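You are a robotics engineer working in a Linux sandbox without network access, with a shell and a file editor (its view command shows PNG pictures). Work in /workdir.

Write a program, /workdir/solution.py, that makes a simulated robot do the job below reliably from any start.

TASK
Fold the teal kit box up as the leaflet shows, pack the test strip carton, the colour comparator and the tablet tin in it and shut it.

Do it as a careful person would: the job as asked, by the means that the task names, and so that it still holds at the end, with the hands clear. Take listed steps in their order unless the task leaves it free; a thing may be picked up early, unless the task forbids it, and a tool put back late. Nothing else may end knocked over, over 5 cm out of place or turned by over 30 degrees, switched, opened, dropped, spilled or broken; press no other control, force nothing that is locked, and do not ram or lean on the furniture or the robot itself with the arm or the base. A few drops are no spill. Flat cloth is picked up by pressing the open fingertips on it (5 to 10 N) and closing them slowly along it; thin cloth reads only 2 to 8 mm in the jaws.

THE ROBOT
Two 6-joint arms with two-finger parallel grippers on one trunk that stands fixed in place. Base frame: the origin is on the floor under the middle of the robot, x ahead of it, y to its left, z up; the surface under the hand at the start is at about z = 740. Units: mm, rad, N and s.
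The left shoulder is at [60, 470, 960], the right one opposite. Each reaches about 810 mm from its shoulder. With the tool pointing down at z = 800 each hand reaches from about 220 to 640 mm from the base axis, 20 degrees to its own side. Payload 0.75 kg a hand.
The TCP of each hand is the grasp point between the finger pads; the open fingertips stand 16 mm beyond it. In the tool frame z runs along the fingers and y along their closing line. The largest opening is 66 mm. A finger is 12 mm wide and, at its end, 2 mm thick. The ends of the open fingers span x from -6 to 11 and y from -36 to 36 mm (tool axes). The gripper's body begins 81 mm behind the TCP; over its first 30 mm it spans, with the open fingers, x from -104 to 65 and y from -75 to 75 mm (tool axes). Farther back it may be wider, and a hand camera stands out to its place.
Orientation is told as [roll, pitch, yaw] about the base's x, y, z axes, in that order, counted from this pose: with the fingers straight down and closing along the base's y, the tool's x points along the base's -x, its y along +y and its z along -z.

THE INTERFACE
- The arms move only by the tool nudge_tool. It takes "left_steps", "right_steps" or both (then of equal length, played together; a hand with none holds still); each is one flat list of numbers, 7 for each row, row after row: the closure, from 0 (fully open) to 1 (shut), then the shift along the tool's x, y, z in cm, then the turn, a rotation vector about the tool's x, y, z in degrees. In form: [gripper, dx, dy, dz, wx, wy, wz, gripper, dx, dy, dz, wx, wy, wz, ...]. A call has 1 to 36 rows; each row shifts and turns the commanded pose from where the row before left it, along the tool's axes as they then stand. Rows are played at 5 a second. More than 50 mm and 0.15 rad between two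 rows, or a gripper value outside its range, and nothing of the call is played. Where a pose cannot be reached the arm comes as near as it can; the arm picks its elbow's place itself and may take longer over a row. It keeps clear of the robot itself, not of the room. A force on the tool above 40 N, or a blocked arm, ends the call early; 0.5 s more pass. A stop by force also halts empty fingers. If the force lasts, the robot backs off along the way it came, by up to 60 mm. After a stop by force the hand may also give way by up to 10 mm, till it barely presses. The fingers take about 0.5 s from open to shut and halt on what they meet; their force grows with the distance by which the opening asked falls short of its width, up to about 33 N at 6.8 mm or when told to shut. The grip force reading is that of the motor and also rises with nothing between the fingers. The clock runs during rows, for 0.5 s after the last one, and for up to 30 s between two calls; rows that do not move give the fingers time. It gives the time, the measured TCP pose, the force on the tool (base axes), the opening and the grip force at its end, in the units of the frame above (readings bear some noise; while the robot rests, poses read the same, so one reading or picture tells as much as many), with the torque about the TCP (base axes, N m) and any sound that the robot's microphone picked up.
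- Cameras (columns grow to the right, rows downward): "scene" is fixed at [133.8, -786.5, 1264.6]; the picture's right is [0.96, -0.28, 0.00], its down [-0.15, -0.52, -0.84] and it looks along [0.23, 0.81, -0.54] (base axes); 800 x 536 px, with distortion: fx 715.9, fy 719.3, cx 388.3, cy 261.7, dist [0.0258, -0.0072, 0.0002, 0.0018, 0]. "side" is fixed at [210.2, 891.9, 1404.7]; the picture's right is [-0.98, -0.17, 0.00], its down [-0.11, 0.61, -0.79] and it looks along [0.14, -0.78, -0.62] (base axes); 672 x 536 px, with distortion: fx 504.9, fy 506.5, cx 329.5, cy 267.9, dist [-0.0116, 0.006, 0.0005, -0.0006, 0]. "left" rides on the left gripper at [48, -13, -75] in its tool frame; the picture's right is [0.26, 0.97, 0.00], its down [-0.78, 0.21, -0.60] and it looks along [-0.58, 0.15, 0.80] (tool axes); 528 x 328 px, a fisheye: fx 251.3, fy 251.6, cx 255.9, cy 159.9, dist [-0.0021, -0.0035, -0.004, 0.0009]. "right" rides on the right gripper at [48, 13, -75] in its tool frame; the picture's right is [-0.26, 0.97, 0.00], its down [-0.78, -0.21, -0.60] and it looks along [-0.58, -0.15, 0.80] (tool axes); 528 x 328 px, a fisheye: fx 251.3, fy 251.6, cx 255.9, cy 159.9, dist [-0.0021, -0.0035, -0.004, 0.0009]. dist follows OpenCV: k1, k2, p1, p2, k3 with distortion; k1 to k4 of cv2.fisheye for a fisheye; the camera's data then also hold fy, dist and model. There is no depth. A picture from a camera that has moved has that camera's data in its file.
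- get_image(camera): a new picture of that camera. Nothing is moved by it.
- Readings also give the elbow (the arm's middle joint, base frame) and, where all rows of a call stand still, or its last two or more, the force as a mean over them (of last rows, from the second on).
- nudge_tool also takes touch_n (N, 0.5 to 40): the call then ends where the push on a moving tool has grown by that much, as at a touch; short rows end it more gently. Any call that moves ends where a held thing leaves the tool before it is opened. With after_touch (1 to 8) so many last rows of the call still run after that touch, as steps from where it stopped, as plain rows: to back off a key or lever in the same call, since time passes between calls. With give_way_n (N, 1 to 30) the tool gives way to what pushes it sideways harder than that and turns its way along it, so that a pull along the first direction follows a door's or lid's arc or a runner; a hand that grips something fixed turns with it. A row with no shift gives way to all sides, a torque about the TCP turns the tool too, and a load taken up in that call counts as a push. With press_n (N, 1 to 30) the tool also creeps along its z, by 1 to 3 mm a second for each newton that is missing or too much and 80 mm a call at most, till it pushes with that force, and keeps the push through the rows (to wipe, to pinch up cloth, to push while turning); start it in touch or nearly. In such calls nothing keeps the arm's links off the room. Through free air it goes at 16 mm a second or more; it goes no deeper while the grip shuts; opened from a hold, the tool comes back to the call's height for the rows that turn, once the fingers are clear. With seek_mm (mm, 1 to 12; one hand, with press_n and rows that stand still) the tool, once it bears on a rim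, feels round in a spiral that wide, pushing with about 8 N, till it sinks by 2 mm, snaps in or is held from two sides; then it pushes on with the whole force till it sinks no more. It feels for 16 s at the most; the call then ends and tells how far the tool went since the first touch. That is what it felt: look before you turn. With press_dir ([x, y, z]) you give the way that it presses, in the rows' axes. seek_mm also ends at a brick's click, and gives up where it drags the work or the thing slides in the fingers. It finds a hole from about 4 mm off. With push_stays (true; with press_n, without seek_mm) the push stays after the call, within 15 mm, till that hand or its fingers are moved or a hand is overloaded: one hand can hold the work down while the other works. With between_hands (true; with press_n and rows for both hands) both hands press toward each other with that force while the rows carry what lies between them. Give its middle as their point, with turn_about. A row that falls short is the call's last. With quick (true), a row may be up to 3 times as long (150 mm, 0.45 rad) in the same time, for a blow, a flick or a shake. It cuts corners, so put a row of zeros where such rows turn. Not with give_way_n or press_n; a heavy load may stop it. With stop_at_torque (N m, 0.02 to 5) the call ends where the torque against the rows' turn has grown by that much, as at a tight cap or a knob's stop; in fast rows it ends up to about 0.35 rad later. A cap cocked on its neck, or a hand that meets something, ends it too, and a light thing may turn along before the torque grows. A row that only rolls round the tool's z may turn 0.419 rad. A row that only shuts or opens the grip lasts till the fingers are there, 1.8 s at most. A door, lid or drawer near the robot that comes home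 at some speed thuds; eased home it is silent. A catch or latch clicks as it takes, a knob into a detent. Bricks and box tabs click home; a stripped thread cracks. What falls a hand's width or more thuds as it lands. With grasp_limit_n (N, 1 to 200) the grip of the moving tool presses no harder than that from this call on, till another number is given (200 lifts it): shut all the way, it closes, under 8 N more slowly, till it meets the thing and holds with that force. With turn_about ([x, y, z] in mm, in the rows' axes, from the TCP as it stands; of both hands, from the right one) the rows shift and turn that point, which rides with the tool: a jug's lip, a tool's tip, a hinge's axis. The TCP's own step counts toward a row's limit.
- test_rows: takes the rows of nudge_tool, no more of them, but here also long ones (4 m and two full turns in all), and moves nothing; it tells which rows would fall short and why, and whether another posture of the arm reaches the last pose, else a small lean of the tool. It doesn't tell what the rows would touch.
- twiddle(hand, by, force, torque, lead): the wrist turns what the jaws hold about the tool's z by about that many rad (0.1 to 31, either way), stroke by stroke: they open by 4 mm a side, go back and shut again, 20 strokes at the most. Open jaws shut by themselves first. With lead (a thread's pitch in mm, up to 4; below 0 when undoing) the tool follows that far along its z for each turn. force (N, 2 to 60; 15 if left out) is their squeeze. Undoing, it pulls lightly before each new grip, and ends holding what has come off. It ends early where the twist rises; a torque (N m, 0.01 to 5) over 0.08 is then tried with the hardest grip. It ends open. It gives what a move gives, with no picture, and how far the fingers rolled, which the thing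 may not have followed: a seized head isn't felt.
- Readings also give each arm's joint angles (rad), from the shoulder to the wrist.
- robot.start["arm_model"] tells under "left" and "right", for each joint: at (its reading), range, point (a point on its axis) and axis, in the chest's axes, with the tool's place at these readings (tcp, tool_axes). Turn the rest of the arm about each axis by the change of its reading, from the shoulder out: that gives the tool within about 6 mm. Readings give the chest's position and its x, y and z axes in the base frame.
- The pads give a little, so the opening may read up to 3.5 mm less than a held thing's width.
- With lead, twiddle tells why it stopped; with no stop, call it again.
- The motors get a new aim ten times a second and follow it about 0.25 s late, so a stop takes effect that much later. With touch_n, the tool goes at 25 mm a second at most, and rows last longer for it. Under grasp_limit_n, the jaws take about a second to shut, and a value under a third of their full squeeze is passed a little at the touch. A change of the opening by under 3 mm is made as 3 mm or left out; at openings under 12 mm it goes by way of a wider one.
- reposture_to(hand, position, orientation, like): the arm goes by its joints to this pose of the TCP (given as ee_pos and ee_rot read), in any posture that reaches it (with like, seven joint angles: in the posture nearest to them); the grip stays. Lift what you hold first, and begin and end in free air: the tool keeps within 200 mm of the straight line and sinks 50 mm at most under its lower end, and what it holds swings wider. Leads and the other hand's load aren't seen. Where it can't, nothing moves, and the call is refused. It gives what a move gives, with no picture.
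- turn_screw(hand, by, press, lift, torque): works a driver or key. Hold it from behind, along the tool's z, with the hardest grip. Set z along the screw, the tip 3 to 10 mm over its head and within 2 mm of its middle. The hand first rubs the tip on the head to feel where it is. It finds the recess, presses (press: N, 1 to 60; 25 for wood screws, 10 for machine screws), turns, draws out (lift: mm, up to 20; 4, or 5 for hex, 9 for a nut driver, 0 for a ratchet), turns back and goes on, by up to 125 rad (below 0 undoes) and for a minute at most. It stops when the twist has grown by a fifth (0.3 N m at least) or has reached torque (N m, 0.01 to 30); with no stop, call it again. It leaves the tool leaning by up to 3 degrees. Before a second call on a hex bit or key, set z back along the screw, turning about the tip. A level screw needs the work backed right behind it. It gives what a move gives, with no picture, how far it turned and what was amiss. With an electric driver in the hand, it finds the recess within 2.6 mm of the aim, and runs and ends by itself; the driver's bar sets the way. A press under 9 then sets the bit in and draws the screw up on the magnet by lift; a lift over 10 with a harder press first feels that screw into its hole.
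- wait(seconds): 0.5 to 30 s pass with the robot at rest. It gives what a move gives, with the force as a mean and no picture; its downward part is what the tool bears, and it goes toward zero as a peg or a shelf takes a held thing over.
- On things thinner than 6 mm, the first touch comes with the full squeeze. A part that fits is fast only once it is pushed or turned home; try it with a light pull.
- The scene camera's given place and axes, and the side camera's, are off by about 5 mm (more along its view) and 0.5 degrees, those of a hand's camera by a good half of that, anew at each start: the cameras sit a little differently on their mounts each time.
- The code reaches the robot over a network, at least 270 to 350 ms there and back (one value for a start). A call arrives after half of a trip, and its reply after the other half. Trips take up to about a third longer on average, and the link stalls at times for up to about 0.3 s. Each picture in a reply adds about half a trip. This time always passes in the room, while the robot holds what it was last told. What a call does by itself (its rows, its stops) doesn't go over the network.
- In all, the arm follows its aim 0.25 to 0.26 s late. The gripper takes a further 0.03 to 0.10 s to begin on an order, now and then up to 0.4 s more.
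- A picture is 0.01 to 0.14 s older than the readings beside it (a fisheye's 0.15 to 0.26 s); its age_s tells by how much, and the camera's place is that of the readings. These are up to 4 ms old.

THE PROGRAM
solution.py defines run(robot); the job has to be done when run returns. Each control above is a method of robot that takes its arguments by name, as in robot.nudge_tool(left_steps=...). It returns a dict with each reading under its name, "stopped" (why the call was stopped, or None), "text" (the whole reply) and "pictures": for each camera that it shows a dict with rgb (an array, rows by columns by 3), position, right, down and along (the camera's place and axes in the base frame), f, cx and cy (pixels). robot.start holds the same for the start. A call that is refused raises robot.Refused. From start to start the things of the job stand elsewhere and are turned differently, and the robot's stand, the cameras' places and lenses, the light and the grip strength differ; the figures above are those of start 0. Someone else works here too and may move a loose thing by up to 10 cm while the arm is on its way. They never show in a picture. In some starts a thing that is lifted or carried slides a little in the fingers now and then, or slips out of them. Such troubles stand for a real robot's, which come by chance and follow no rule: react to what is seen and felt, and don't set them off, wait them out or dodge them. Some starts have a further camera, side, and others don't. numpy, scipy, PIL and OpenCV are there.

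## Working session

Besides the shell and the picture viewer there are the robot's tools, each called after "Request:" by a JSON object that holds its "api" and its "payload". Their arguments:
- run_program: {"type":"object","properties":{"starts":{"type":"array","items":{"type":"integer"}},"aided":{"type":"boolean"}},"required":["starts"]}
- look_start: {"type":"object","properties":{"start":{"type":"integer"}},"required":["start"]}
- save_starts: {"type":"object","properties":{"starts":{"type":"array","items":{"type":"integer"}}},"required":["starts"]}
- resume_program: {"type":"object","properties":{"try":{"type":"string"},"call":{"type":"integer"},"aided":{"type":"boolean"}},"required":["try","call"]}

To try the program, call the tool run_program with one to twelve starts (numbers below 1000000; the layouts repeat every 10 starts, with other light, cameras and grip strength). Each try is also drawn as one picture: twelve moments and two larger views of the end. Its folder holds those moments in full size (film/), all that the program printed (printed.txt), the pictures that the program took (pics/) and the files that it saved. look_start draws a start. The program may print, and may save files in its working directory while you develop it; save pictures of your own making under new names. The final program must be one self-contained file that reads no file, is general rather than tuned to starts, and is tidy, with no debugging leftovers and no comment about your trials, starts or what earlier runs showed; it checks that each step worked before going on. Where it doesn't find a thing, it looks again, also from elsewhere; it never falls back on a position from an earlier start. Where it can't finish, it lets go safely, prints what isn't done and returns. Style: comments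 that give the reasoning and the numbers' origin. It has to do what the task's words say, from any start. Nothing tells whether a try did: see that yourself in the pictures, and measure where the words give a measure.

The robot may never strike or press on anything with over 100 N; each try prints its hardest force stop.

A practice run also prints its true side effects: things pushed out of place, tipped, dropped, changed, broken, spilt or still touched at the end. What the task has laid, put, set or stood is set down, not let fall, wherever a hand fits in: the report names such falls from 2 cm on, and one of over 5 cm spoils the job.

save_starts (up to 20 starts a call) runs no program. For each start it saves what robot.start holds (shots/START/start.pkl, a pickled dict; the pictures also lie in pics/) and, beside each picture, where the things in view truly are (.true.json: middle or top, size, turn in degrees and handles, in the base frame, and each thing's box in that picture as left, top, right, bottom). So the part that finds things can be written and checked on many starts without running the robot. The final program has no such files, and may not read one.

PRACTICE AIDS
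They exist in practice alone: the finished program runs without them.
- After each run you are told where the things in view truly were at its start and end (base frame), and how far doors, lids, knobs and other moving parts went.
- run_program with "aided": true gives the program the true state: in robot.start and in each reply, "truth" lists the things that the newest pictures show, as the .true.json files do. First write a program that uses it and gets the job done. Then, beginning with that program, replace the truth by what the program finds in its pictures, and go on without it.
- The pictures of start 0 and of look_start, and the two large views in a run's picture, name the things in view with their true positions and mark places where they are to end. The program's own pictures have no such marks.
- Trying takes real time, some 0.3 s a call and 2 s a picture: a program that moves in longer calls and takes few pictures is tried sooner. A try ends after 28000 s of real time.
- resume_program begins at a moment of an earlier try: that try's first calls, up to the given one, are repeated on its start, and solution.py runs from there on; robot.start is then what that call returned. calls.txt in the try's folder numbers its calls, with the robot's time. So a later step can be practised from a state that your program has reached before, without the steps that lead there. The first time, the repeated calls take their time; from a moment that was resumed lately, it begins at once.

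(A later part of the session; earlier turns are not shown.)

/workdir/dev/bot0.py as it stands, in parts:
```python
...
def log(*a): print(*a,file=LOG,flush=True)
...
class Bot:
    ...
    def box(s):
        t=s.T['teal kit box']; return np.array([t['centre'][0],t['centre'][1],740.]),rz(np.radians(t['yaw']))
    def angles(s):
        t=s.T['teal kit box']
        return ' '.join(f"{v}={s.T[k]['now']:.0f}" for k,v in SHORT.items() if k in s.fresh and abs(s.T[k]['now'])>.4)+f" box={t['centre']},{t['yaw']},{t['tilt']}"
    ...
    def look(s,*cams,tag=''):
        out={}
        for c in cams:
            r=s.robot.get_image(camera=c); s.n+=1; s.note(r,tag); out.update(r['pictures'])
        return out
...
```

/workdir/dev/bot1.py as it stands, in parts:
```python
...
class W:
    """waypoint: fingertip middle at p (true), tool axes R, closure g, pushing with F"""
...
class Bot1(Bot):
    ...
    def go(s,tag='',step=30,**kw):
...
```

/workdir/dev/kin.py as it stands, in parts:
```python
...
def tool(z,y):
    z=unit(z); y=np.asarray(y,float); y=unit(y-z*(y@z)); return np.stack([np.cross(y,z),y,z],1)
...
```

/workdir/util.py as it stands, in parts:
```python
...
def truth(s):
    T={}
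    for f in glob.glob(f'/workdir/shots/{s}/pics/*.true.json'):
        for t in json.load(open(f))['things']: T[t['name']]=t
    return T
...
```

```bash
cd /workdir; cat solution.py; cat dev/vis.py; cat util.py sh.py
```

```text
import sys; sys.path.insert(0,'/workdir/dev')
from bot1 import *
def run(robot):
    b=Bot1(robot,dq=DQ2); first=True
    for kind,al,be,f,dn in (('s',10,.15,14,6),('s',25,.15,14,10),('e',12,0,5,3),):
        o,B=b.box(); P=lambda x,y,z: o+B@[x,y,z]
        Y=-60
        RL=tool([.25,-.4,-1],[1,.6,0])
        if kind=='s':
            RR=B@ry(np.radians(al))@tool([0,be+.1,-1],[-1,0,0]); H=P(101.5,Y,3.5); d0=B@[1,0,0]; r=53; hold=(-30,Y); name='right side'
        else:
            RR=B@rx(np.radians(al))@tool([0,0,-1],[0,1,0]); H=P(125,-78.3,2.5); d0=B@[0,-1,0]; r=58.7; hold=(70,40); name='right front ear'
        log('trial',kind,al,be,f,dn)
        Z=np.array([0,0,1.])
        b.go(left=W(P(*hold,30),RL,1,joint=first),right=W(H+d0*(r+7)+Z*55,RR,0,y=-33,joint=True))
        b.go(left=W(P(*hold,18),RL,1),right=W(H+d0*(r+7)+Z*14,RR,0,y=-33),step=10)
        b.trim('left','right')
        b.go(left=[W(P(*hold,6),RL,1),W(P(*hold,6),RL,1,F=[0,0,-25])],right=[W(H+d0*(r+5),RR,0,y=-33),W(H+d0*(r+5),RR,0,y=-33,F=[0,0,-1])],step=5)
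        b.look('right')
        first=False
        def at(a,f):
            t=min(3,a/5)*(1 if kind=='s' else .3); a=np.radians(a); d=d0*np.cos(a)+Z*np.sin(a); n=Z*np.cos(a)-d0*np.sin(a)
            return W(H+d*r,RR,0,y=-33,F=(-f*d+t*n)+[0,0,-dn*(a==0)])
        b.go(right=at(0,f),left=W(P(*hold,6),RL,1,F=d0*f*.5-Z*25),step=2,tag='push')
        for a in range(6,90,6):
            b.go(right=at(a,f),step=5,tag='lift%d'%a)
            if a>12 and b.T[name]['now']<2: break
        b.go(right=W(H+d0*75+Z*65,RR,0,y=-33),left=W(P(*hold,6),RL,1,F=-Z*15),step=15,tag='off')
        b.go(left=W(P(*hold,30),RL,1),step=10)
    b.robot.wait(seconds=5);b.n+=1
    b.look('right');log('   ',b.angles())
from kin import *
def _mirror(p): return [(-x,y) for x,y in p]
def _flip(p): return [(x,-y) for x,y in p]
def _sym(p): return p+_mirror(p)[::-1]
_SIDE=[(101.5,-78.3),(154.5,-78.3),(154.5,78.3),(101.5,78.3)]
_EAR=[(104,78.3),(153,78.3),(153,120),(143,137),(104,137)]
_WING=[(96.7,139.5),(109,146),(124.5,160),(141.5,190),(141.5,266),(96.7,283.7)]
# name: parent, point on hinge, axis, outline
PANELS={
 'base':(None,None,None,_sym([(101.5,-81.5),(101.5,81.5)])),
 'RS':('base',(101.5,0),(0,-1),_SIDE),'LS':('base',(-101.5,0),(0,1),_mirror(_SIDE)),
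 'RBE':('RS',(0,78.3),(1,0),_EAR),'LBE':('LS',(0,78.3),(1,0),_mirror(_EAR)),
 'RFE':('RS',(0,-78.3),(-1,0),_flip(_EAR)),'LFE':('LS',(0,-78.3),(-1,0),_flip(_mirror(_EAR))),
 'FW':('base',(0,-81.5),(-1,0),_sym([(101.5,-81.5),(101.5,-134.5)])),
 'WT':('FW',(0,-134.5),(-1,0),_sym([(98,-134.5),(98,-141.4)])),
 'IW':('WT',(0,-141.4),(-1,0),_sym([(98,-141.4),(96,-192.5),(72,-192.5),(70,-195.5),(40,-195.5),(38,-192.5)])),
 'BW':('base',(0,81.5),(1,0),_sym([(101.5,81.5),(101.5,134.5)])),
 'LID':('BW',(0,134.5),(1,0),_sym([(96.7,134.5),(96.7,287.7)])),
 'RW':('LID',(96.7,0),(0,-1),_WING),'LW':('LID',(-96.7,0),(0,1),_mirror(_WING)),
 'FL':('LID',(0,287.7),(1,0),_sym([(91.5,287.7),(80,332.7)]))}
HALF=1.5
def frames(ang):
    """flat coords (z=0 mid-plane) -> box frame (z=0 table)"""
    F={}
    for n,(par,pt,ax,_) in PANELS.items():
        if par is None: F[n]=(np.eye(3),np.array([0,0,HALF])); continue
        R=rot(np.array([*ax,0.])*np.radians(ang.get(n,0.))); c=np.array([*pt,0.]); Rp,tp=F[par]
        F[n]=(Rp@R,Rp@(c-R@c)+tp)
    return F
def project(c,P):
    d=np.asarray(P,float)-c['position']
    x=d@c['right'];y=d@c['down'];z=d@c['along']; k=c['dist']
    if c['model']=='fisheye':
        r=np.hypot(x,y)+1e-9; th=np.minimum(np.arctan2(r,z),1.6); t2=th*th
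        td=th*(1+t2*(k[0]+t2*(k[1]+t2*(k[2]+t2*k[3])))); u,v=x/r*td,y/r*td
    else:
        z=np.maximum(z,1); a,b=x/z,y/z;r2=np.minimum(a*a+b*b,2);g=1+r2*(k[0]+r2*(k[1]+r2*k[4]))
        u=a*g+2*k[2]*a*b+k[3]*(r2+2*a*a); v=b*g+k[2]*(r2+2*b*b)+2*k[3]*a*b
    return np.stack([c['f']*u+c['cx'],c['fy']*v+c['cy']],-1)
def moved(c,t,w,about=None):
    R=rot(w); about=c['position'] if about is None else about
    return dict(c,position=about+R@(c['position']-about)+t,right=R@c['right'],down=R@c['down'],along=R@c['along'])
def inside(poly,xy):
    p=np.asarray(poly,float); q=np.roll(p,-1,0); x,y=xy[:,:1],xy[:,1:2]
    return (((p[:,1]>y)!=(q[:,1]>y))&(x<p[:,0]+(y-p[:,1])*(q[:,0]-p[:,0])/(q[:,1]-p[:,1]+1e-12))).sum(1)%2==1
def _samples(gap=5.):
    out={}
    for n,(_,_,_,poly) in PANELS.items():
        p=np.array(poly,float); S=[]
        sg=np.sign(np.sum(p[:,0]*np.roll(p[:,1],-1)-p[:,1]*np.roll(p[:,0],-1)))
        for a,b in zip(p,np.roll(p,-1,0)):
            L=np.linalg.norm(b-a); t=(b-a)/L; nr=sg*np.array([t[1],-t[0]])
            if L>8: S+=[np.r_[a+t*u,t,nr] for u in np.linspace(3,L-3,max(2,int(L/gap)))]
        out[n]=np.array(S)
    return out
SAMPLES=_samples()
def draw(c,box,ang,k=1):
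    im=cv2.resize(np.ascontiguousarray(c['rgb'][:,:,::-1]),None,fx=k,fy=k,interpolation=cv2.INTER_CUBIC); F=frames(ang); o=np.array([box[0],box[1],740.]); B=rz(box[2])
    for n,(_,_,_,poly) in PANELS.items():
        R,t=F[n]; sg=np.sign((B.T@(c['position']-o)-t)@R[:,2]); p=np.array(poly,float)
        p=np.concatenate([np.linspace(a,b,12) for a,b in zip(p,np.roll(p,-1,0))])
        P=(np.c_[p,np.full(len(p),sg*HALF)]@R.T+t)@B.T+o
        cv2.polylines(im,[(((project(c,P)+.5)*k-.5)*8).clip(-1e5,1e5).astype(np.int32)],True,(255,0,255),1,cv2.LINE_AA,3)
    return im
def prep(c):
    if 'teal' not in c:
        f=c['rgb'].astype(np.float32); f=cv2.GaussianBlur(f,(0,0),.6)
        c['teal']=(f[...,1]+f[...,2])/2-f[...,0]; c['lum']=f.mean(2)
        dark=((f.max(2)<75)&(c['teal']<12)).astype(np.uint8)
        c['dark']=cv2.dilate(cv2.morphologyEx(dark,cv2.MORPH_OPEN,np.ones((6,6),np.uint8)),np.ones((5,5),np.uint8))
    return c
def hits(F,eye,P,skip):
    """nearest panel along each ray eye->P, as a fraction of the way"""
    best=np.full(len(P),np.inf)
    for n,(R,t) in F.items():
        e=R.T@(eye-t); d=(P-eye)@R; s=(np.sign(e[2])*HALF-e[2])/(d[:,2]+1e-12)
        ok=(s>0)&(skip!=n)
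        ok[ok]=inside(PANELS[n][3],e[:2]+s[ok,None]*d[ok,:2])
        best[ok]=np.minimum(best[ok],s[ok])
    return best
def outline(c,box,ang,px=4.):
    """silhouette samples: panel name, flat point, pixel, outward pixel normal"""
    F=frames(ang); o=np.array([box[0],box[1],740.]); B=rz(box[2]); eye=B.T@(c['position']-o)
    N=[];X=[];P=[];T=[];O=[]
    for n,S in SAMPLES.items():
        R,t=F[n]; x=np.c_[S[:,:2],np.full(len(S),np.sign((eye-t)@R[:,2])*HALF)]
        N+=[n]*len(S); X.append(x); P.append(x@R.T+t); T.append(S[:,2:4]@R[:,:2].T); O.append(S[:,4:6]@R[:,:2].T)
    N=np.array(N);X,P,T,O=map(np.concatenate,(X,P,T,O))
    ray=P-eye; dist=np.linalg.norm(ray,axis=1)[:,None]; ray/=dist
    out=np.cross(T,ray); ln=np.linalg.norm(out,axis=1); out/=ln[:,None]+1e-9; face=np.sum(out*O,1); out*=np.sign(face)[:,None]
    uv=project(c,P@B.T+o); H,W=c['rgb'].shape[:2]
    ok=(uv[:,0]>3)&(uv[:,0]<W-4)&(uv[:,1]>3)&(uv[:,1]<H-4)&(ln>.2)&(np.abs(face)>.12)
    N,X,P,T,uv,out,dist=(a[ok] for a in (N,X,P,T,uv,out,dist))
    ok=np.isinf(hits(F,eye,P+out*dist*px/c['f'],N))&np.isinf(hits(F,eye,P+out*dist*1.5/c['f'],N))&(hits(F,eye,P,N)>.99)
    N,X,P,T,uv,out=(a[ok] for a in (N,X,P,T,uv,out))
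    t=project(c,(P+T)@B.T+o)-uv; nr=np.c_[t[:,1],-t[:,0]]; nr/=np.linalg.norm(nr,axis=1)[:,None]+1e-9
    nr*=np.sign(np.sum(nr*(project(c,(P+out)@B.T+o)-uv),1))[:,None]
    return N,X,uv,nr
def search(c,uv,nr,L):
    s=np.arange(-L-4,L+4.1,.5); g=(uv[:,None]+nr[:,None]*s[:,None]).astype(np.float32)
    get=lambda im,b: cv2.remap(im,g[...,0],g[...,1],cv2.INTER_LINEAR,borderValue=b).astype(np.float32)
    t=get(c['teal'],0); dark=get(c['dark'],1); lum=get(c['lum'],0)
    a=t[:,:-16]; b=t[:,16:]; grad=t[:,6:-10]-t[:,10:-6]
    good=(t[:,2:-14]/(lum[:,2:-14]+15)>.3)&(t[:,14:-2]/(lum[:,14:-2]+15)<.22)&(dark[:,8:-8]==0)&(dark[:,16:]==0)&(dark[:,:-16]==0)
    sc=np.where(good,grad/(np.maximum(a,t[:,2:-14])+10),0); pk=np.zeros_like(good); pk[:,1:-1]=(grad[:,1:-1]>=grad[:,:-2])&(grad[:,1:-1]>grad[:,2:])&(sc[:,1:-1]>.25)
    ss=s[8:-8]; i=np.argmax(np.where(pk,sc*np.exp(-.5*(ss/(.8*L))**2),0),1); r=np.arange(len(i)); ok=pk[r,i]; i=np.clip(i,1,len(ss)-2)
    y0,y1,y2=grad[r,i-1],grad[r,i],grad[r,i+1]
    return ss[i]+.25*(y0-y2)/np.minimum(y0-2*y1+y2,-1e-6),ok
def place(N,X,box,ang):
    F=frames(ang); P=np.zeros_like(X)
    for n in set(N): m=N==n; P[m]=X[m]@F[n][0].T+F[n][1]
    return P@rz(box[2]).T+[box[0],box[1],740.]
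def fit(cams,box,ang,free=(),sbox=(30,30,.1),scam=None,sang=20.,Ls=(20,12,8,5,4,3)):
    """returns cams, box, ang, info"""
    cams=[prep(c) for c in cams]; nc=len(cams); scam=scam or [(1e-3,1e-6)]*nc; free=list(free)
    sig=np.r_[sbox,np.full(len(free),sang),np.concatenate([[a]*3+[b]*3 for a,b in scam])]; x=np.zeros(len(sig)); k0=3+len(free)
    def un(x):
        v=x*sig; a=dict(ang); a.update({n:ang.get(n,0)+v[3+i] for i,n in enumerate(free)})
        return [moved(c,v[k0+6*i:k0+6*i+3],v[k0+6*i+3:k0+6*i+6],c.get('about')) for i,c in enumerate(cams)],np.array(box)+v[:3],a
    for L in Ls:
        cs,b,a=un(x); M=[]; tot=0
        for c in cs:
            N,X,uv,nr=outline(c,b,a); tot+=len(N)
            if len(N)==0: M.append((N,X,uv,nr)); continue
            d,ok=search(c,uv,nr,L); M.append((N[ok],X[ok],(uv+nr*d[:,None])[ok],nr[ok]))
        def res(x):
            cs,b,a=un(x); return np.concatenate([np.sum((project(c,place(N,X,b,a))-uv)*nr,1) for c,(N,X,uv,nr) in zip(cs,M)])
        r=res(x); J=np.stack([(res(x+1e-3*e)-r)/1e-3 for e in np.eye(len(x))],1); dx=np.zeros(len(x))
        for k in (1,.5,.3,.2,.2):
            w=1/(1+((r+J@dx)/max(.7,k*L))**2)/2.5**2
            H=J.T@(J*w[:,None])+np.eye(len(x)); dx=-np.linalg.solve(H,J.T@(w*r)+x)
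        x=x+dx; r=r+J@dx
    sd=np.sqrt(np.diag(np.linalg.inv(H)))*sig
    return (*un(x),dict(n=int((abs(r)<1.5).sum()),tot=tot,rms=float(np.sqrt(np.mean(np.minimum(r*r,4)))) if len(r) else 0,sd=sd,x=x*sig,M=M,r=r))
import pickle,cv2,numpy as np,json,glob
def load(s): return pickle.load(open(f'/workdir/shots/{s}/start.pkl','rb'))
def truth(s):
    T={}
    for f in glob.glob(f'/workdir/shots/{s}/pics/*.true.json'):
        for t in json.load(open(f))['things']: T[t['name']]=t
    return T
def proj(c,P):
    P=np.asarray(P,float); d=P-np.asarray(c['position'])
    x=d@np.asarray(c['right']);y=d@np.asarray(c['down']);z=d@np.asarray(c['along'])
    k=c['dist']
    if c['model']=='fisheye':
        r=np.hypot(x,y)+1e-9; th=np.arctan2(r,z); t2=th*th
        td=th*(1+t2*(k[0]+t2*(k[1]+t2*(k[2]+t2*k[3]))))
        u,v=x/r*td,y/r*td
    else:
        a,b=x/z,y/z;r2=a*a+b*b;g=1+r2*(k[0]+r2*(k[1]+r2*k[4]))
        u=a*g+2*k[2]*a*b+k[3]*(r2+2*a*a); v=b*g+k[2]*(r2+2*b*b)+2*k[3]*a*b
    return np.stack([c['f']*u+c['cx'],c['fy']*v+c['cy']],-1)
def rect(c,ctr,yaw,z,xr,yr,s=2):
    xs=np.arange(xr[0],xr[1],1/s); ys=np.arange(yr[1],yr[0],-1/s)
    X,Y=np.meshgrid(xs,ys); a=np.radians(yaw)
    P=np.stack([ctr[0]+X*np.cos(a)-Y*np.sin(a),ctr[1]+X*np.sin(a)+Y*np.cos(a),X*0+z],-1)
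    uv=proj(c,P).astype(np.float32)
    return cv2.remap(np.ascontiguousarray(c['rgb'][:,:,::-1]),uv[...,0],uv[...,1],cv2.INTER_CUBIC)
import sys; sys.path.insert(0,'/workdir/dev')
def lastrun(): return sorted(glob.glob('/workdir/runs/*'),key=lambda s:int(s.split('/')[-1].split('_')[0]))[-1].split('/')[-1]
def rec(run=None):
    run=run or lastrun()
    if isinstance(run,int): run=glob.glob(f'/workdir/runs/{run:03d}_*')[0].split('/')[-1]
    return pickle.load(open(f'/workdir/runs/{run}/rec.pkl','rb'))
def sheet(ims,cols,out='/workdir/v/a.png',size=None):
    size=size or (max(i.shape[1] for i in ims),max(i.shape[0] for i in ims))
    o=[]
    for i in ims:
        k=min(size[0]/i.shape[1],size[1]/i.shape[0]); i=cv2.resize(i,None,fx=k,fy=k,interpolation=cv2.INTER_AREA if k<1 else cv2.INTER_CUBIC)[:size[1],:size[0]]
        t=np.zeros((size[1],size[0],3),np.uint8); t[:i.shape[0],:i.shape[1]]=i; o.append(t)
    while len(o)%cols: o.append(o[0]*0)
    cv2.imwrite(out,np.vstack([np.hstack(o[i:i+cols]) for i in range(0,len(o),cols)]))
def bgr(c): return np.ascontiguousarray(c['rgb'][:,:,::-1])
from util import *
import sys
R=rec(); cams=sys.argv[1].split(','); sl=eval('slice('+(sys.argv[2] if len(sys.argv)>2 else 'None')+')'); cols=int(sys.argv[3]) if len(sys.argv)>3 else 3
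ims=[]
for e in [e for e in R if e["n"]>0]:
    for c,p in (e['pics'] or {}).items():
        if c in cams:
            i=bgr(p); cv2.putText(i,f"{e['n']} {c} {e['tag']}",(5,22),0,.7,(0,0,255),2); ims.append(i)
sheet(ims[sl],cols)
```

View /workdir/start0/pics/000_scene.png

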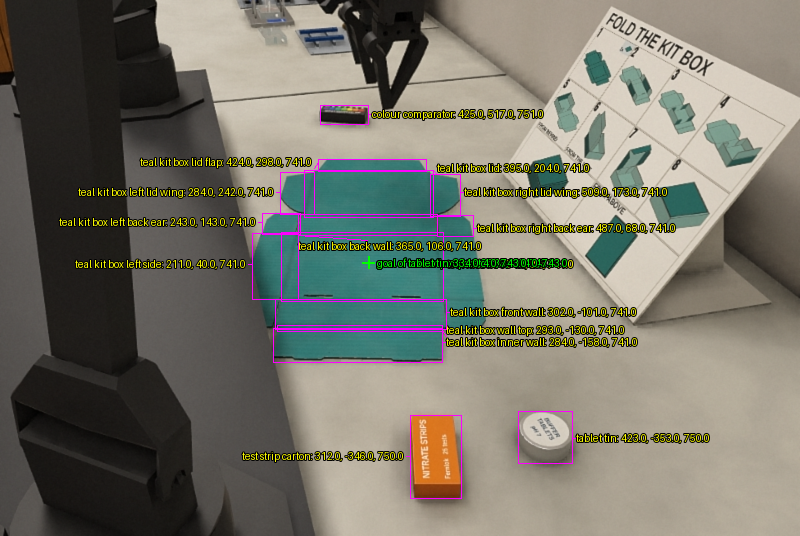

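```bash
cd /workdir; python -c "
from util import *
T=truth(2)
for k,v in T.items(): print(k,{a:b for a,b in v.items() if a not in('name','box','in_picture')})
" | cut -c1-420; ls v; cat runs/011_start2/calls.txt | sed -n 15,24p | cut -c1-200; sed -n 1,24p runs/011_start2/log.txt | cut -c1-220
```

```text
teal kit box {'centre': [346.0, -6.0, 741.0], 'size': [203.0, 163.0, 3.0], 'yaw': 5.0, 'tilt': 0, 'foot_top_z': [740.0, 743.0]}
test strip carton {'centre': [358.0, -247.0, 750.0], 'size': [85.0, 42.0, 20.0], 'yaw': -178.0, 'tilt': 0, 'foot_top_z': [740.0, 760.0]}
teal kit box inside {'top': [346.0, -4.0, 743.0], 'size': [176.0, 126.0], 'yaw': 5.0}
colour comparator {'centre': [433.0, 404.0, 751.0], 'size': [90.0, 36.0, 22.0], 'yaw': 116.0, 'tilt': 0, 'foot_top_z': [740.0, 762.0]}
tablet tin {'centre': [469.0, -274.0, 750.0], 'size': [51.0, 51.0, 20.0], 'yaw': 74.0, 'tilt': 0, 'foot_top_z': [740.0, 760.0]}
teal kit box inner wall {'centre': [360.0, -173.0, 741.0], 'handles': [[362.0, -191.0, 741.0]], 'moves': 'turns', 'axis': [-1.0, -0.08, 0.0], 'pivot': [358.0, -147.0, 741.0], 'now': -0.0, 'shut_open': [90.0, 0.0]}
teal kit box wall top {'centre': [358.0, -144.0, 741.0], 'moves': 'turns', 'axis': [-1.0, -0.08, 0.0], 'pivot': [357.0, -140.0, 741.0], 'now': -0.0, 'shut_open': [90.0, 0.0]}
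teal kit box front wall {'centre': [355.0, -114.0, 741.0], 'moves': 'turns', 'axis': [-1.0, -0.08, 0.0], 'pivot': [353.0, -87.0, 741.0], 'now': -0.0, 'shut_open': [90.0, 0.0]}
teal kit box back wall {'centre': [337.0, 102.0, 741.0], 'moves': 'turns', 'axis': [1.0, 0.08, 0.0], 'pivot': [339.0, 75.0, 741.0], 'now': -0.0, 'shut_open': [90.0, 0.0]}
teal kit box lid {'centre': [328.0, 204.0, 741.0], 'moves': 'turns', 'axis': [1.0, 0.08, 0.0], 'pivot': [335.0, 128.0, 741.0], 'now': 0.0, 'shut_open': [90.0, 0.0]}
teal kit box left front ear {'centre': [227.0, -124.0, 741.0], 'handles': [[240.0, -146.0, 741.0]], 'moves': 'turns', 'axis': [-1.0, -0.08, 0.0], 'pivot': [224.0, -95.0, 741.0], 'now': -0.0, 'shut_open': [90.0, 0.0]}
teal kit box right front ear {'centre': [483.0, -103.0, 741.0], 'handles': [[480.0, -125.0, 741.0]], 'moves': 'turns', 'axis': [-1.0, -0.08, 0.0], 'pivot': [481.0, -73.0, 741.0], 'now': -0.0, 'shut_open': [90.0, 0.0]}
teal kit box left back ear {'centre': [209.0, 90.0, 741.0], 'handles': [[218.0, 114.0, 741.0]], 'moves': 'turns', 'axis': [1.0, 0.08, 0.0], 'pivot': [211.0, 61.0, 741.0], 'now': 0.0, 'shut_open': [90.0, 0.0]}
teal kit box right back ear {'centre': [465.0, 112.0, 741.0], 'handles': [[458.0, 134.0, 741.0]], 'moves': 'turns', 'axis': [1.0, 0.08, 0.0], 'pivot': [468.0, 83.0, 741.0], 'now': 0.0, 'shut_open': [90.0, 0.0]}
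teal kit box left lid wing {'centre': [211.0, 198.0, 741.0], 'handles': [[194.0, 209.0, 741.0]], 'moves': 'turns', 'axis': [-0.08, 1.0, 0.0], 'pivot': [232.0, 196.0, 741.0], 'now': 0.0, 'shut_open': [90.0, 0.0]}
teal kit box right lid wing {'centre': [445.0, 218.0, 741.0], 'handles': [[461.0, 231.0, 741.0]], 'moves': 'turns', 'axis': [0.08, -1.0, 0.0], 'pivot': [425.0, 213.0, 741.0], 'now': 0.0, 'shut_open': [90.0, 0.0]}
a.png
all.png
b.png
c.png
cal3.pkl
15 23.5 s nudge_tool
16 24.8 s nudge_tool
17 26.0 s nudge_tool
18 27.2 s nudge_tool
19 28.5 s nudge_tool
20 30.3 s nudge_tool
21 32.2 s nudge_tool
22 33.6 s nudge_tool
23 35.1 s nudge_tool
24 38.9 s nudge_tool
trial s 10 0.15 14 6
1  l: p=[-29.5 -55.7  25.1] e=[ 0.5  4.3 -4.9] F=[-0.8  0.8  2.2] w=0.0 r: p=[128.7 -58.2  61.7] e=[-0.3  1.8 -2.6] F=[-15.   -9.4   0.5] w=66.0  box=[346.0, -6.0, 741.0],5.0,0
2  l: p=[-29.6 -57.3  14.2] e=[ 0.4  2.7 -3.8] F=[0.4 0.9 3.1] w=0.0 r: p=[127.4 -58.9  19.2] e=[-1.6  1.1 -4. ] F=[1.4 1.9 3.2] w=66.0  box=[346.0, -6.0, 741.0],5.0,0
3  l: p=[-29.2 -59.    6.8] e=[ 0.8 -0.   0.8] F=[ 0.3 -1.  23.8] w=0.0 r: p=[127.8 -58.7   9.6] e=[0.7 0.3 0.4] F=[7.9 6.  6.7] w=65.4  box=[346.0, -7.0, 741.0],5.0,0
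5 push l: p=[-29.5 -59.2   6.8] e=[ 0.4 -0.2  0.8] F=[-7.1  0.7 26.2] w=0.0 r: p=[119.7 -59.3  10. ] e=[-2.4 -0.2  0.8] F=[27.7  9.7  1.4] w=66.0  box=[346.0, -7.0, 741.0],5.0,0
6 lift6 r: p=[120.1 -57.5  13.8] e=[-3.8 -1.6 -1. ] F=[16.8  1.3 -4.1] w=66.0 RS=4 box=[345.0, -8.0, 741.0],4.0,0
7 lift12 r: p=[119.7 -57.8  18.1] e=[-3.3 -1.8 -2.2] F=[24.9  6.9 -4.9] w=66.0 RS=9 box=[345.0, -8.0, 741.0],4.0,0
8 lift18 r: p=[117.7 -59.   24.1] e=[-3.9 -3.  -1.5] F=[27.   8.9 -1.9] w=66.0 RS=15 box=[345.0, -8.0, 741.0],4.0,0
9 lift24 r: p=[116.9 -59.2  28.4] e=[-3.8 -4.1 -2.4] F=[26.4  8.6 -2.6] w=66.0 RS=20 box=[344.0, -9.0, 741.0],4.0,0
10 lift30 r: p=[115.5 -59.4  31.4] e=[-2.7 -4.3 -4.3] F=[14.4  1.5 -2.9] w=66.0 RS=24 box=[344.0, -9.0, 741.0],4.0,0
11 lift36 r: p=[112.  -59.1  38.2] e=[-3.1 -4.  -2.2] F=[23.4  8.2  0.8] w=66.0 RS=32 box=[344.0, -9.0, 741.0],4.0,0
12 lift42 r: p=[109.  -59.4  42.5] e=[-2.7 -4.2 -2.2] F=[23.   7.4  2.3] w=66.0 RS=38 box=[344.0, -9.0, 741.0],4.0,0
13 lift48 r: p=[105.3 -59.1  47. ] e=[-2.4 -3.8 -1.6] F=[20.8  7.3  3.4] w=66.0 RS=44 box=[344.0, -9.0, 741.0],4.0,0
14 lift54 r: p=[101.7 -59.5  50.3] e=[-1.7 -4.1 -1.8] F=[19.9  6.5  4.8] w=66.0 RS=49 box=[344.0, -9.0, 741.0],4.0,0
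15 lift60 r: p=[ 96.8 -59.6  53.8] e=[-2.  -4.1 -1.3] F=[18.2  6.6  6.5] w=66.0 RS=56 box=[344.0, -9.0, 741.0],4.0,0
16 lift66 r: p=[ 93.  -59.6  55.9] e=[-0.8 -4.  -1.8] F=[17.1  7.7  7.3] w=66.0 RS=61 box=[344.0, -9.0, 741.0],4.0,0
17 lift72 r: p=[ 88.1 -59.5  58.3] e=[-0.6 -3.8 -1.3] F=[16.3  6.3  6.9] w=66.0 RS=67 box=[344.0, -9.0, 741.0],4.0,0
18 lift78 r: p=[ 83.  -59.4  60.1] e=[-0.3 -3.6 -1. ] F=[13.7  5.6  8.2] w=66.0 RS=73 box=[344.0, -9.0, 741.0],4.0,0
19 lift84 r: p=[ 79.1 -59.8  61.2] e=[ 1.4 -3.9 -0.8] F=[13.1  8.   9.4] w=66.0 RS=77 box=[344.0, -9.0, 741.0],4.0,0
  !far right 604
20 off l: p=[-29.3 -58.6   6.5] e=[-2.5 -0.9  0.5] F=[-0.9  3.6 18.3] w=0.0 r: p=[152.4 -53.9  85.7] e=[ 5.2  0.7 11.5] F=[-17.3 -11.8   4.9] w=66.0 RS=38 box=[344.0, -9.0, 741.0],4.0,0
21  l: p=[-28.5 -61.1  25.3] e=[-4.5  1.1 -4.7] F=[ 1.7 -7.4 -5.1] w=0.0 RS=38 box=[342.0, -5.0, 742.0],3.0,0
trial s 25 0.15 14 10
  !reach right 605 [ 37.  70.  18.  19.  94. -54.]
```

```bash
cd /workdir; cat > solution.py <<'E'
import sys; sys.path.insert(0,'/workdir/dev')
from bot1 import *
def run(robot):
    b=Bot1(robot,resume=('011_start2',19))
    o,B=b.box(); P=lambda x,y,z: o+B@[x,y,z]
    Y=-60
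    RR=B@ry(np.radians(10))@tool([0,.25,-1],[-1,0,0])
    def at(a,r=42):
        a=np.radians(a); return P(101.5+r*np.cos(a)+2*np.sin(a),Y,1.5+r*np.sin(a)-2*np.cos(a))
    b.go(right=[W(at(77,52),RR,0,y=-33),W(at(72),RR,0,y=-33),W(at(72),RR,1,y=-2)],step=5)
    b.look('right')
    for a,hold in ((90,0),(90,10),(110,0),(130,0),(130,10),(150,0),(170,0)):
        b.go(right=[W(at(x),RR,1,y=-2) for x in range(80,a+1,10)],step=8,tag='push%d'%a)
        if hold: b.robot.wait(seconds=hold); b.n+=1
        b.go(right=[W(at(x),RR,1,y=-2) for x in list(range(a,79,-10))]+[W(P(140,Y,42),RR,1,y=-2)],step=8,tag='rel')
    b.robot.wait(seconds=30); b.n+=1
    b.look('right','scene'); log(b.angles())
E
```

```text
(no output)
```

Request:
{"api": "resume_program", "payload": {"try": "011_start2", "call": 19, "aided": true}}

```text
start 2: the program ran to its end; ended at 123 s after 21 calls; force stops 0; side effects: kit box is still touched; picture: runs/012_start2/film.png
truly, at the start (base frame, mm): teal kit box middle [346.0, -6.0, 741.0], turned 5.0 degrees; test strip carton middle [358.0, -247.0, 750.0], turned -178.0 degrees; teal kit box inside top [346.0, -4.0, 743.0], turned 5.0 degrees; colour comparator middle [433.0, 404.0, 751.0], turned 116.0 degrees; tablet tin middle [469.0, -274.0, 750.0], turned 74.0 degrees; teal kit box inner wall middle [360.0, -173.0, 741.0], turned to -0.0 degrees (shut 90.0, open 0.0); teal kit box wall top middle [358.0, -144.0, 741.0], turned to -0.0 degrees (shut 90.0, open 0.0); teal kit box front wall middle [355.0, -114.0, 741.0], turned to -0.0 degrees (shut 90.0, open 0.0); teal kit box back wall middle [337.0, 102.0, 741.0], turned to -0.0 degrees (shut 90.0, open 0.0); teal kit box lid middle [328.0, 204.0, 741.0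], turned to 0.0 degrees (shut 90.0, open 0.0); teal kit box left front ear middle [227.0, -124.0, 741.0], turned to -0.0 degrees (shut 90.0, open 0.0); teal kit box right front ear middle [483.0, -103.0, 741.0], turned to -0.0 degrees (shut 90.0, open 0.0); teal kit box left back ear middle [209.0, 90.0, 741.0], turned to 0.0 degrees (shut 90.0, open 0.0); teal kit box right back ear middle [465.0, 112.0, 741.0], turned to 0.0 degrees (shut 90.0, open 0.0); teal kit box left lid wing middle [211.0, 198.0, 741.0], turned to 0.0 degrees (shut 90.0, open 0.0); teal kit box right lid wing middle [445.0, 218.0, 741.0], turned to 0.0 degrees (shut 90.0, open 0.0)
truly, at the end (base frame, mm): teal kit box middle [346.0, -8.0, 741.0], turned 4.0 degrees; test strip carton middle [358.0, -247.0, 750.0], turned -178.0 degrees; teal kit box inside top [346.0, -6.0, 743.0], turned 4.0 degrees; colour comparator middle [433.0, 404.0, 751.0], turned 116.0 degrees; tablet tin middle [469.0, -274.0, 750.0], turned 74.0 degrees; teal kit box right front ear middle [476.0, -107.0, 757.0], turned to 0.0 degrees (shut 90.0, open 0.0); teal kit box front wall middle [354.0, -116.0, 742.0], turned to 0.0 degrees (shut 90.0, open 0.0); teal kit box right side middle [469.0, 0.0, 757.0], turned to 35.9 degrees (shut 90.0, open 0.0); teal kit box wall top middle [355.0, -146.0, 742.0], turned to -0.0 degrees (shut 90.0, open 0.0); teal kit box left side middle [218.0, -16.0, 742.0], turned to 0.1 degrees (shut 90.0, open 0.0); teal kit box left front ear middle [226.0, -124.0, 742.0], turned to 0.0 degrees (shut 90.0, open 0.0); teal kit box inner wall middle [357.0, -175.0, 742.0], turned to -0.0 degrees (shut 90.0, open 0.0); teal kit box back wall middle [339.0, 100.0, 741.0], turned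 to 0.0 degrees (shut 90.0, open 0.0); teal kit box right back ear middle [462.0, 107.0, 757.0], turned to 0.0 degrees (shut 90.0, open 0.0); teal kit box left back ear middle [212.0, 91.0, 742.0], turned to 0.0 degrees (shut 90.0, open 0.0); leaflet middle [723.0, -26.0, 873.0], turned -101.0 degrees
truly, parts that move: teal kit box inner wall turns from 90 (shut) to 0 (open) degrees: -0 at the start, -0 to -0 on the way, -0 at the end; teal kit box wall top turns from 90 (shut) to 0 (open) degrees: -0 at the start, -0 to -0 on the way, -0 at the end; teal kit box front wall turns from 90 (shut) to 0 (open) degrees: -0 at the start, -0 to -0 on the way, 0 at the end; teal kit box back wall turns from 90 (shut) to 0 (open) degrees: -0 at the start, -0 to -0 on the way, 0 at the end; teal kit box lid turns from 90 (shut) to 0 (open) degrees: 0 at the start, 0 to 0 on the way, -0 at the end; teal kit box left front ear turns from 90 (shut) to 0 (open) degrees: -0 at the start, -0 to -0 on the way, 0 at the end; teal kit box right front ear turns from 90 (shut) to 0 (open) degrees: -0 at the start, -0 to -0 on the way, 0 at the end; teal kit box left back ear turns from 90 (shut) to 0 (open) degrees: 0 at the start, 0 to 0 on the way, 0 at the end
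```

```bash
cd /workdir; cat runs/$(ls runs|tail -1)/log.txt | cut -c1-200 | uniq
```

```text
20  r: p=[115.6 -60.5  42.5] e=[ 1.2 -0.5  1.4] F=[-13.1  -8.1   1.4] w=0.0 RS=39 box=[344.0, -9.0, 741.0],4.0,0
22 push90 r: p=[103.9 -63.7  39.5] e=[ 2.4 -3.7 -4.4] F=[13.5  8.6 -3.6] w=0.0 RS=39 box=[344.0, -9.0, 741.0],4.0,0
23 rel r: p=[139.9 -59.4  43.6] e=[1.8 0.6 1.2] F=[-13.9  -9.4   1.2] w=0.0 RS=39 box=[344.0, -9.0, 741.0],4.0,0
24 push90 r: p=[103.  -63.4  40.6] e=[ 1.5 -3.4 -3.3] F=[13.4  9.4 -4.1] w=0.0 RS=37 box=[344.0, -9.0, 741.0],4.0,0
26 rel r: p=[138.5 -59.2  43.5] e=[1.5 0.7 1.2] F=[-13.8  -9.6   1.3] w=0.0 RS=37 box=[345.0, -9.0, 741.0],4.0,0
27 push110 r: p=[ 87.1 -63.3  38.8] e=[ 1.1 -3.3 -3.2] F=[11.8  8.4 -4.3] w=0.0 RS=37 box=[345.0, -9.0, 741.0],4.0,0
28 rel r: p=[139.3 -59.   42.9] e=[2.3 0.9 0.6] F=[-15.2  -9.5   1.2] w=0.0 RS=37 box=[345.0, -9.0, 741.0],4.0,0
29 push130 r: p=[ 74.9 -64.3  32.2] e=[ 1.9 -4.4 -3.1] F=[10.7  7.3 -3.8] w=0.0 RS=36 box=[345.0, -9.0, 741.0],4.0,0
30 rel r: p=[139.1 -60.   44.4] e=[ 2.  -0.1  2.1] F=[-14.   -9.9   2. ] w=0.0 RS=36 box=[345.0, -9.0, 741.0],4.0,0
31 push130 r: p=[ 74.5 -63.2  32.3] e=[ 1.5 -3.2 -3. ] F=[10.9  8.6 -3.8] w=0.0 RS=36 box=[345.0, -9.0, 741.0],4.0,0
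33 rel r: p=[139.  -61.2  44.4] e=[ 2.  -0.2  2.1] F=[-14.4  -8.9   1.7] w=0.0 RS=36 box=[345.0, -8.0, 741.0],4.0,0
34 push150 r: p=[ 64.  -65.3  23.1] e=[ 0.9 -4.4 -1.4] F=[10.3  7.8 -3.7] w=0.0 RS=36 box=[345.0, -8.0, 741.0],4.0,0
35 rel r: p=[137.6 -61.4  44.7] e=[ 1.6 -0.5  2.4] F=[-14.1  -8.7   2.1] w=0.0 RS=36 box=[346.0, -8.0, 741.0],4.0,0
36 push170 r: p=[ 58.7 -64.7  13.2] e=[ 2.3 -3.9  2.1] F=[0.5 1.3 2.7] w=0.0 RS=36 box=[346.0, -8.0, 741.0],4.0,0
37 rel r: p=[137.7 -61.3  44.9] e=[ 1.7 -0.4  2.6] F=[-14.9  -9.5   2.7] w=0.0 RS=36 box=[346.0, -8.0, 741.0],4.0,0
RS=36 box=[346.0, -8.0, 741.0],4.0,0
```

```bash
cd /workdir; python - <<'E'
s=open('solution.py').read()
s=s.replace("b.go(right=[W(at(77,52),RR,0,y=-33),W(at(72),RR,0,y=-33),W(at(72),RR,1,y=-2)],step=5)","""b.go(right=[W(P(150,Y,60),RR,0,y=-33),W(P(152,Y,15),RR,0,y=-33),W(P(152,Y,15),RR,1,y=-2)],step=10)
    b.go(right=[W(P(135,Y,20),RR,1,y=-2),W(P(120,Y,30),RR,1,y=-2),W(at(80),RR,1,y=-2)],step=5)""")
s=s.replace("P(140,Y,42)","P(145,Y,25)").replace("def at(a,r=42)","def at(a,r=40)")
open('solution.py','w').write(s)
E
```

```text
(no output)
```

Request:
{"api": "resume_program", "payload": {"try": "011_start2", "call": 19, "aided": true}}

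```text
start 2: the program ran to its end; ended at 128 s after 22 calls; force stops 0; side effects: kit box is still touched; kit box right side is still touched; picture: runs/013_start2/film.png
truly, at the start (base frame, mm): teal kit box middle [346.0, -6.0, 741.0], turned 5.0 degrees; test strip carton middle [358.0, -247.0, 750.0], turned -178.0 degrees; teal kit box inside top [346.0, -4.0, 743.0], turned 5.0 degrees; colour comparator middle [433.0, 404.0, 751.0], turned 116.0 degrees; tablet tin middle [469.0, -274.0, 750.0], turned 74.0 degrees; teal kit box inner wall middle [360.0, -173.0, 741.0], turned to -0.0 degrees (shut 90.0, open 0.0); teal kit box wall top middle [358.0, -144.0, 741.0], turned to -0.0 degrees (shut 90.0, open 0.0); teal kit box front wall middle [355.0, -114.0, 741.0], turned to -0.0 degrees (shut 90.0, open 0.0); teal kit box back wall middle [337.0, 102.0, 741.0], turned to -0.0 degrees (shut 90.0, open 0.0); teal kit box lid middle [328.0, 204.0, 741.0], turned to 0.0 degrees (shut 90.0, open 0.0); teal kit box left front ear middle [227.0, -124.0, 741.0], turned to -0.0 degrees (shut 90.0, open 0.0); teal kit box right front ear middle [483.0, -103.0, 741.0], turned to -0.0 degrees (shut 90.0, open 0.0); teal kit box left back ear middle [209.0, 90.0, 741.0], turned to 0.0 degrees (shut 90.0, open 0.0); teal kit box right back ear middle [465.0, 112.0, 741.0], turned to 0.0 degrees (shut 90.0, open 0.0); teal kit box left lid wing middle [211.0, 198.0, 741.0], turned to 0.0 degrees (shut 90.0, open 0.0); teal kit box right lid wing middle [445.0, 218.0, 741.0], turned to 0.0 degrees (shut 90.0, open 0.0)
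truly, at the end (base frame, mm): teal kit box middle [367.0, -4.0, 741.0], turned 5.0 degrees; test strip carton middle [358.0, -247.0, 750.0], turned -178.0 degrees; teal kit box inside top [367.0, -2.0, 743.0], turned 5.0 degrees; colour comparator middle [433.0, 404.0, 751.0], turned 116.0 degrees; tablet tin middle [469.0, -274.0, 750.0], turned 74.0 degrees; teal kit box right front ear middle [487.0, -101.0, 766.0], turned to 0.0 degrees (shut 90.0, open 0.0); teal kit box right side middle [478.0, 6.0, 766.0], turned to 68.8 degrees (shut 90.0, open 0.0); teal kit box front wall middle [377.0, -112.0, 742.0], turned to 0.2 degrees (shut 90.0, open 0.0); teal kit box wall top middle [379.0, -141.0, 742.0], turned to -0.1 degrees (shut 90.0, open 0.0); teal kit box left side middle [239.0, -15.0, 742.0], turned to 0.7 degrees (shut 90.0, open 0.0); teal kit box left front ear middle [249.0, -122.0, 742.0], turned to 0.4 degrees (shut 90.0, open 0.0); teal kit box inner wall middle [382.0, -171.0, 742.0], turned to -0.1 degrees (shut 90.0, open 0.0); teal kit box back wall middle [357.0, 104.0, 741.0], turned to 0.0 degrees (shut 90.0, open 0.0); teal kit box right back ear middle [468.0, 113.0, 766.0], turned to 0.1 degrees (shut 90.0, open 0.0); teal kit box left back ear middle [230.0, 92.0, 742.0], turned to 0.4 degrees (shut 90.0, open 0.0); leaflet middle [723.0, -26.0, 873.0], turned -101.0 degrees
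truly, parts that move: teal kit box inner wall turns from 90 (shut) to 0 (open) degrees: -0 at the start, -0.1 to -0 on the way, -0.1 at the end; teal kit box wall top turns from 90 (shut) to 0 (open) degrees: -0 at the start, -0.1 to -0 on the way, -0.1 at the end; teal kit box front wall turns from 90 (shut) to 0 (open) degrees: -0 at the start, -0 to 0.6 on the way, 0.2 at the end; teal kit box back wall turns from 90 (shut) to 0 (open) degrees: -0 at the start, -0 to -0 on the way, 0 at the end; teal kit box lid turns from 90 (shut) to 0 (open) degrees: 0 at the start, 0 to 0 on the way, -0 at the end; teal kit box left front ear turns from 90 (shut) to 0 (open) degrees: -0 at the start, -0 to 0.4 on the way, 0.4 at the end; teal kit box right front ear turns from 90 (shut) to 0 (open) degrees: -0 at the start, -0 to -0 on the way, 0 at the end; teal kit box left back ear turns from 90 (shut) to 0 (open) degrees: 0 at the start, 0 to 0.5 on the way, 0.4 at the end
```

```bash
cd /workdir; cat runs/$(ls runs|tail -1)/log.txt | cut -c1-200 | uniq
```

```text
20  r: p=[131.4 -56.8  26. ] e=[-8.1 11.6 10.6] F=[-17.9  -7.8  11.4] w=12.4 RS=40 LBE=0 FW=1 box=[352.0, -5.0, 741.0],6.0,0
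21  r: p=[104.4 -56.   41.6] e=[6.  3.5 0.7] F=[19.  13.9 -5.3] w=1.9 RS=82 LBE=0 FW=1 box=[355.0, -7.0, 741.0],3.0,0
23 push90 r: p=[104.  -55.   41.6] e=[10.5 -0.6 -0.2] F=[18.7 13.8 -5.9] w=2.2 RS=84 LBE=0 FW=1 box=[355.0, -9.0, 741.0],1.0,0
24 rel r: p=[118.1 -56.4  37. ] e=[-8.4 10.8 11.7] F=[-20.2 -10.6  13.5] w=5.0 RS=64 LBE=0 FW=0 box=[359.0, -3.0, 741.0],5.0,0
25 push90 r: p=[102.8 -55.4  41.1] e=[12.3 -2.6 -0.8] F=[18.7 13.4 -6.5] w=2.2 RS=84 LBE=0 box=[359.0, -9.0, 741.0],0.0,0
27 rel r: p=[116.  -55.6  37. ] e=[-7.7  9.1 11.6] F=[-20.5 -11.9  13.2] w=4.3 RS=66 LBE=0 box=[363.0, -3.0, 741.0],4.0,0
28 push110 r: p=[100.  -56.5  40.6] e=[20.6 -8.5  0.5] F=[18.5 13.9 -8. ] w=3.1 RS=88 LBE=0 box=[358.0, -12.0, 741.0],-2.0,0
29 rel r: p=[115.3 -55.8  37.3] e=[-7.4  8.8 12. ] F=[-20.8 -12.   13.1] w=4.3 LS=0 RS=67 LBE=0 box=[364.0, -3.0, 741.0],4.0,0
30 push130 r: p=[ 98.1 -56.4  40.4] e=[ 29.3 -10.5   6.6] F=[19.9 13.7 -3.1] w=3.4 LS=0 RS=90 LBE=0 box=[358.0, -13.0, 741.0],-4.0,0
31 rel r: p=[114.2 -56.1  37. ] e=[-7.4  8.4 11.6] F=[-20.7 -12.   12.5] w=4.0 LS=1 RS=68 LBE=0 box=[365.0, -3.0, 741.0],4.0,0
32 push130 r: p=[ 98.2 -56.1  40. ] e=[ 29.6 -11.2   6.3] F=[21.3 14.  -5.1] w=3.4 LS=1 RS=91 LBE=0 box=[358.0, -14.0, 741.0],-4.0,0
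34 rel r: p=[114.9 -55.7  36.6] e=[-7.8  7.9 11.2] F=[-20.3 -12.3  12.4] w=4.0 LS=1 RS=68 LBE=0 box=[364.0, -4.0, 741.0],4.0,0
35 push150 r: p=[ 96.5 -56.   39.3] e=[ 37.3 -10.7  15.7] F=[20.3 11.3  1.7] w=4.0 LS=1 RS=94 LBE=0 box=[358.0, -15.0, 741.0],-4.0,0
36 rel r: p=[113.7 -56.1  36.6] e=[-7.   7.3 11.2] F=[-19.6 -11.8  13.2] w=3.7 LS=1 RS=68 box=[366.0, -4.0, 741.0],4.0,0
37 push170 r: p=[ 96.2 -55.9  39. ] e=[ 43.4 -10.8  28.2] F=[14.   2.2 18.9] w=3.7 LS=1 RS=94 box=[359.0, -16.0, 741.0],-4.0,0
38 rel r: p=[113.4 -57.1  36.6] e=[-6.3  7.4 11.3] F=[-20.4 -11.6  12. ] w=3.7 LS=1 RS=69 box=[366.0, -5.0, 741.0],5.0,0
LS=1 RS=69 box=[367.0, -4.0, 741.0],5.0,0
```

```bash
cd /workdir; python - <<'E'
s=open('solution.py').read()
s=s.replace("b.go(right=[W(P(150,Y,60),RR,0,y=-33),W(P(152,Y,15),RR,0,y=-33),W(P(152,Y,15),RR,1,y=-2)],step=10)","b.go(right=[W(P(150,Y,60),RR,0,y=-33),W(P(158,Y,50),RR,1,y=-2)],step=10); b.go(right=W(P(158,Y,12),RR,1,y=-2),step=10)")
s=s.replace("W(P(135,Y,20),RR,1,y=-2),W(P(120,Y,30),RR,1,y=-2)","W(P(148,Y,14),RR,1,y=-2),W(P(138,Y,24),RR,1,y=-2),W(P(124,Y,32),RR,1,y=-2)")
open('solution.py','w').write(s)
E
```

```text
(no output)
```

Request:
{"api": "resume_program", "payload": {"try": "011_start2", "call": 19, "aided": true}}

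```text
start 2: the program ran to its end; ended at 130 s after 23 calls; force stops 0; side effects: kit box is still touched; picture: runs/014_start2/film.png
truly, at the start (base frame, mm): teal kit box middle [346.0, -6.0, 741.0], turned 5.0 degrees; test strip carton middle [358.0, -247.0, 750.0], turned -178.0 degrees; teal kit box inside top [346.0, -4.0, 743.0], turned 5.0 degrees; colour comparator middle [433.0, 404.0, 751.0], turned 116.0 degrees; tablet tin middle [469.0, -274.0, 750.0], turned 74.0 degrees; teal kit box inner wall middle [360.0, -173.0, 741.0], turned to -0.0 degrees (shut 90.0, open 0.0); teal kit box wall top middle [358.0, -144.0, 741.0], turned to -0.0 degrees (shut 90.0, open 0.0); teal kit box front wall middle [355.0, -114.0, 741.0], turned to -0.0 degrees (shut 90.0, open 0.0); teal kit box back wall middle [337.0, 102.0, 741.0], turned to -0.0 degrees (shut 90.0, open 0.0); teal kit box lid middle [328.0, 204.0, 741.0], turned to 0.0 degrees (shut 90.0, open 0.0); teal kit box left front ear middle [227.0, -124.0, 741.0], turned to -0.0 degrees (shut 90.0, open 0.0); teal kit box right front ear middle [483.0, -103.0, 741.0], turned to -0.0 degrees (shut 90.0, open 0.0); teal kit box left back ear middle [209.0, 90.0, 741.0], turned to 0.0 degrees (shut 90.0, open 0.0); teal kit box right back ear middle [465.0, 112.0, 741.0], turned to 0.0 degrees (shut 90.0, open 0.0); teal kit box left lid wing middle [211.0, 198.0, 741.0], turned to 0.0 degrees (shut 90.0, open 0.0); teal kit box right lid wing middle [445.0, 218.0, 741.0], turned to 0.0 degrees (shut 90.0, open 0.0)
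truly, at the end (base frame, mm): teal kit box middle [346.0, -8.0, 741.0], turned 4.0 degrees; test strip carton middle [358.0, -247.0, 750.0], turned -178.0 degrees; teal kit box inside top [346.0, -7.0, 743.0], turned 4.0 degrees; colour comparator middle [433.0, 404.0, 751.0], turned 116.0 degrees; tablet tin middle [469.0, -274.0, 750.0], turned 74.0 degrees; teal kit box right front ear middle [460.0, -109.0, 767.0], turned to -1.2 degrees (shut 90.0, open 0.0); teal kit box front wall middle [353.0, -116.0, 741.0], turned to 0.0 degrees (shut 90.0, open 0.0); teal kit box right side middle [453.0, -1.0, 768.0], turned to 78.2 degrees (shut 90.0, open 0.0); teal kit box wall top middle [355.0, -146.0, 742.0], turned to -0.0 degrees (shut 90.0, open 0.0); teal kit box left side middle [218.0, -16.0, 742.0], turned to 0.1 degrees (shut 90.0, open 0.0); teal kit box left front ear middle [225.0, -124.0, 742.0], turned to 0.0 degrees (shut 90.0, open 0.0); teal kit box inner wall middle [357.0, -175.0, 742.0], turned to -0.0 degrees (shut 90.0, open 0.0); teal kit box back wall middle [339.0, 100.0, 741.0], turned to 0.0 degrees (shut 90.0, open 0.0); teal kit box right back ear middle [446.0, 106.0, 767.0], turned to -1.2 degrees (shut 90.0, open 0.0); teal kit box left back ear middle [211.0, 91.0, 742.0], turned to 0.0 degrees (shut 90.0, open 0.0); leaflet middle [723.0, -26.0, 873.0], turned -101.0 degrees
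truly, parts that move: teal kit box inner wall turns from 90 (shut) to 0 (open) degrees: -0 at the start, -0 to -0 on the way, -0 at the end; teal kit box wall top turns from 90 (shut) to 0 (open) degrees: -0 at the start, -0 to -0 on the way, -0 at the end; teal kit box front wall turns from 90 (shut) to 0 (open) degrees: -0 at the start, -0 to -0 on the way, 0 at the end; teal kit box back wall turns from 90 (shut) to 0 (open) degrees: -0 at the start, -0 to -0 on the way, 0 at the end; teal kit box lid turns from 90 (shut) to 0 (open) degrees: 0 at the start, 0 to 0 on the way, -0 at the end; teal kit box left front ear turns from 90 (shut) to 0 (open) degrees: -0 at the start, -0 to -0 on the way, 0 at the end; teal kit box right front ear turns from 90 (shut) to 0 (open) degrees: -0 at the start, -6.6 to 1 on the way, -1.2 at the end; teal kit box left back ear turns from 90 (shut) to 0 (open) degrees: 0 at the start, 0 to 0 on the way, 0 at the end
```

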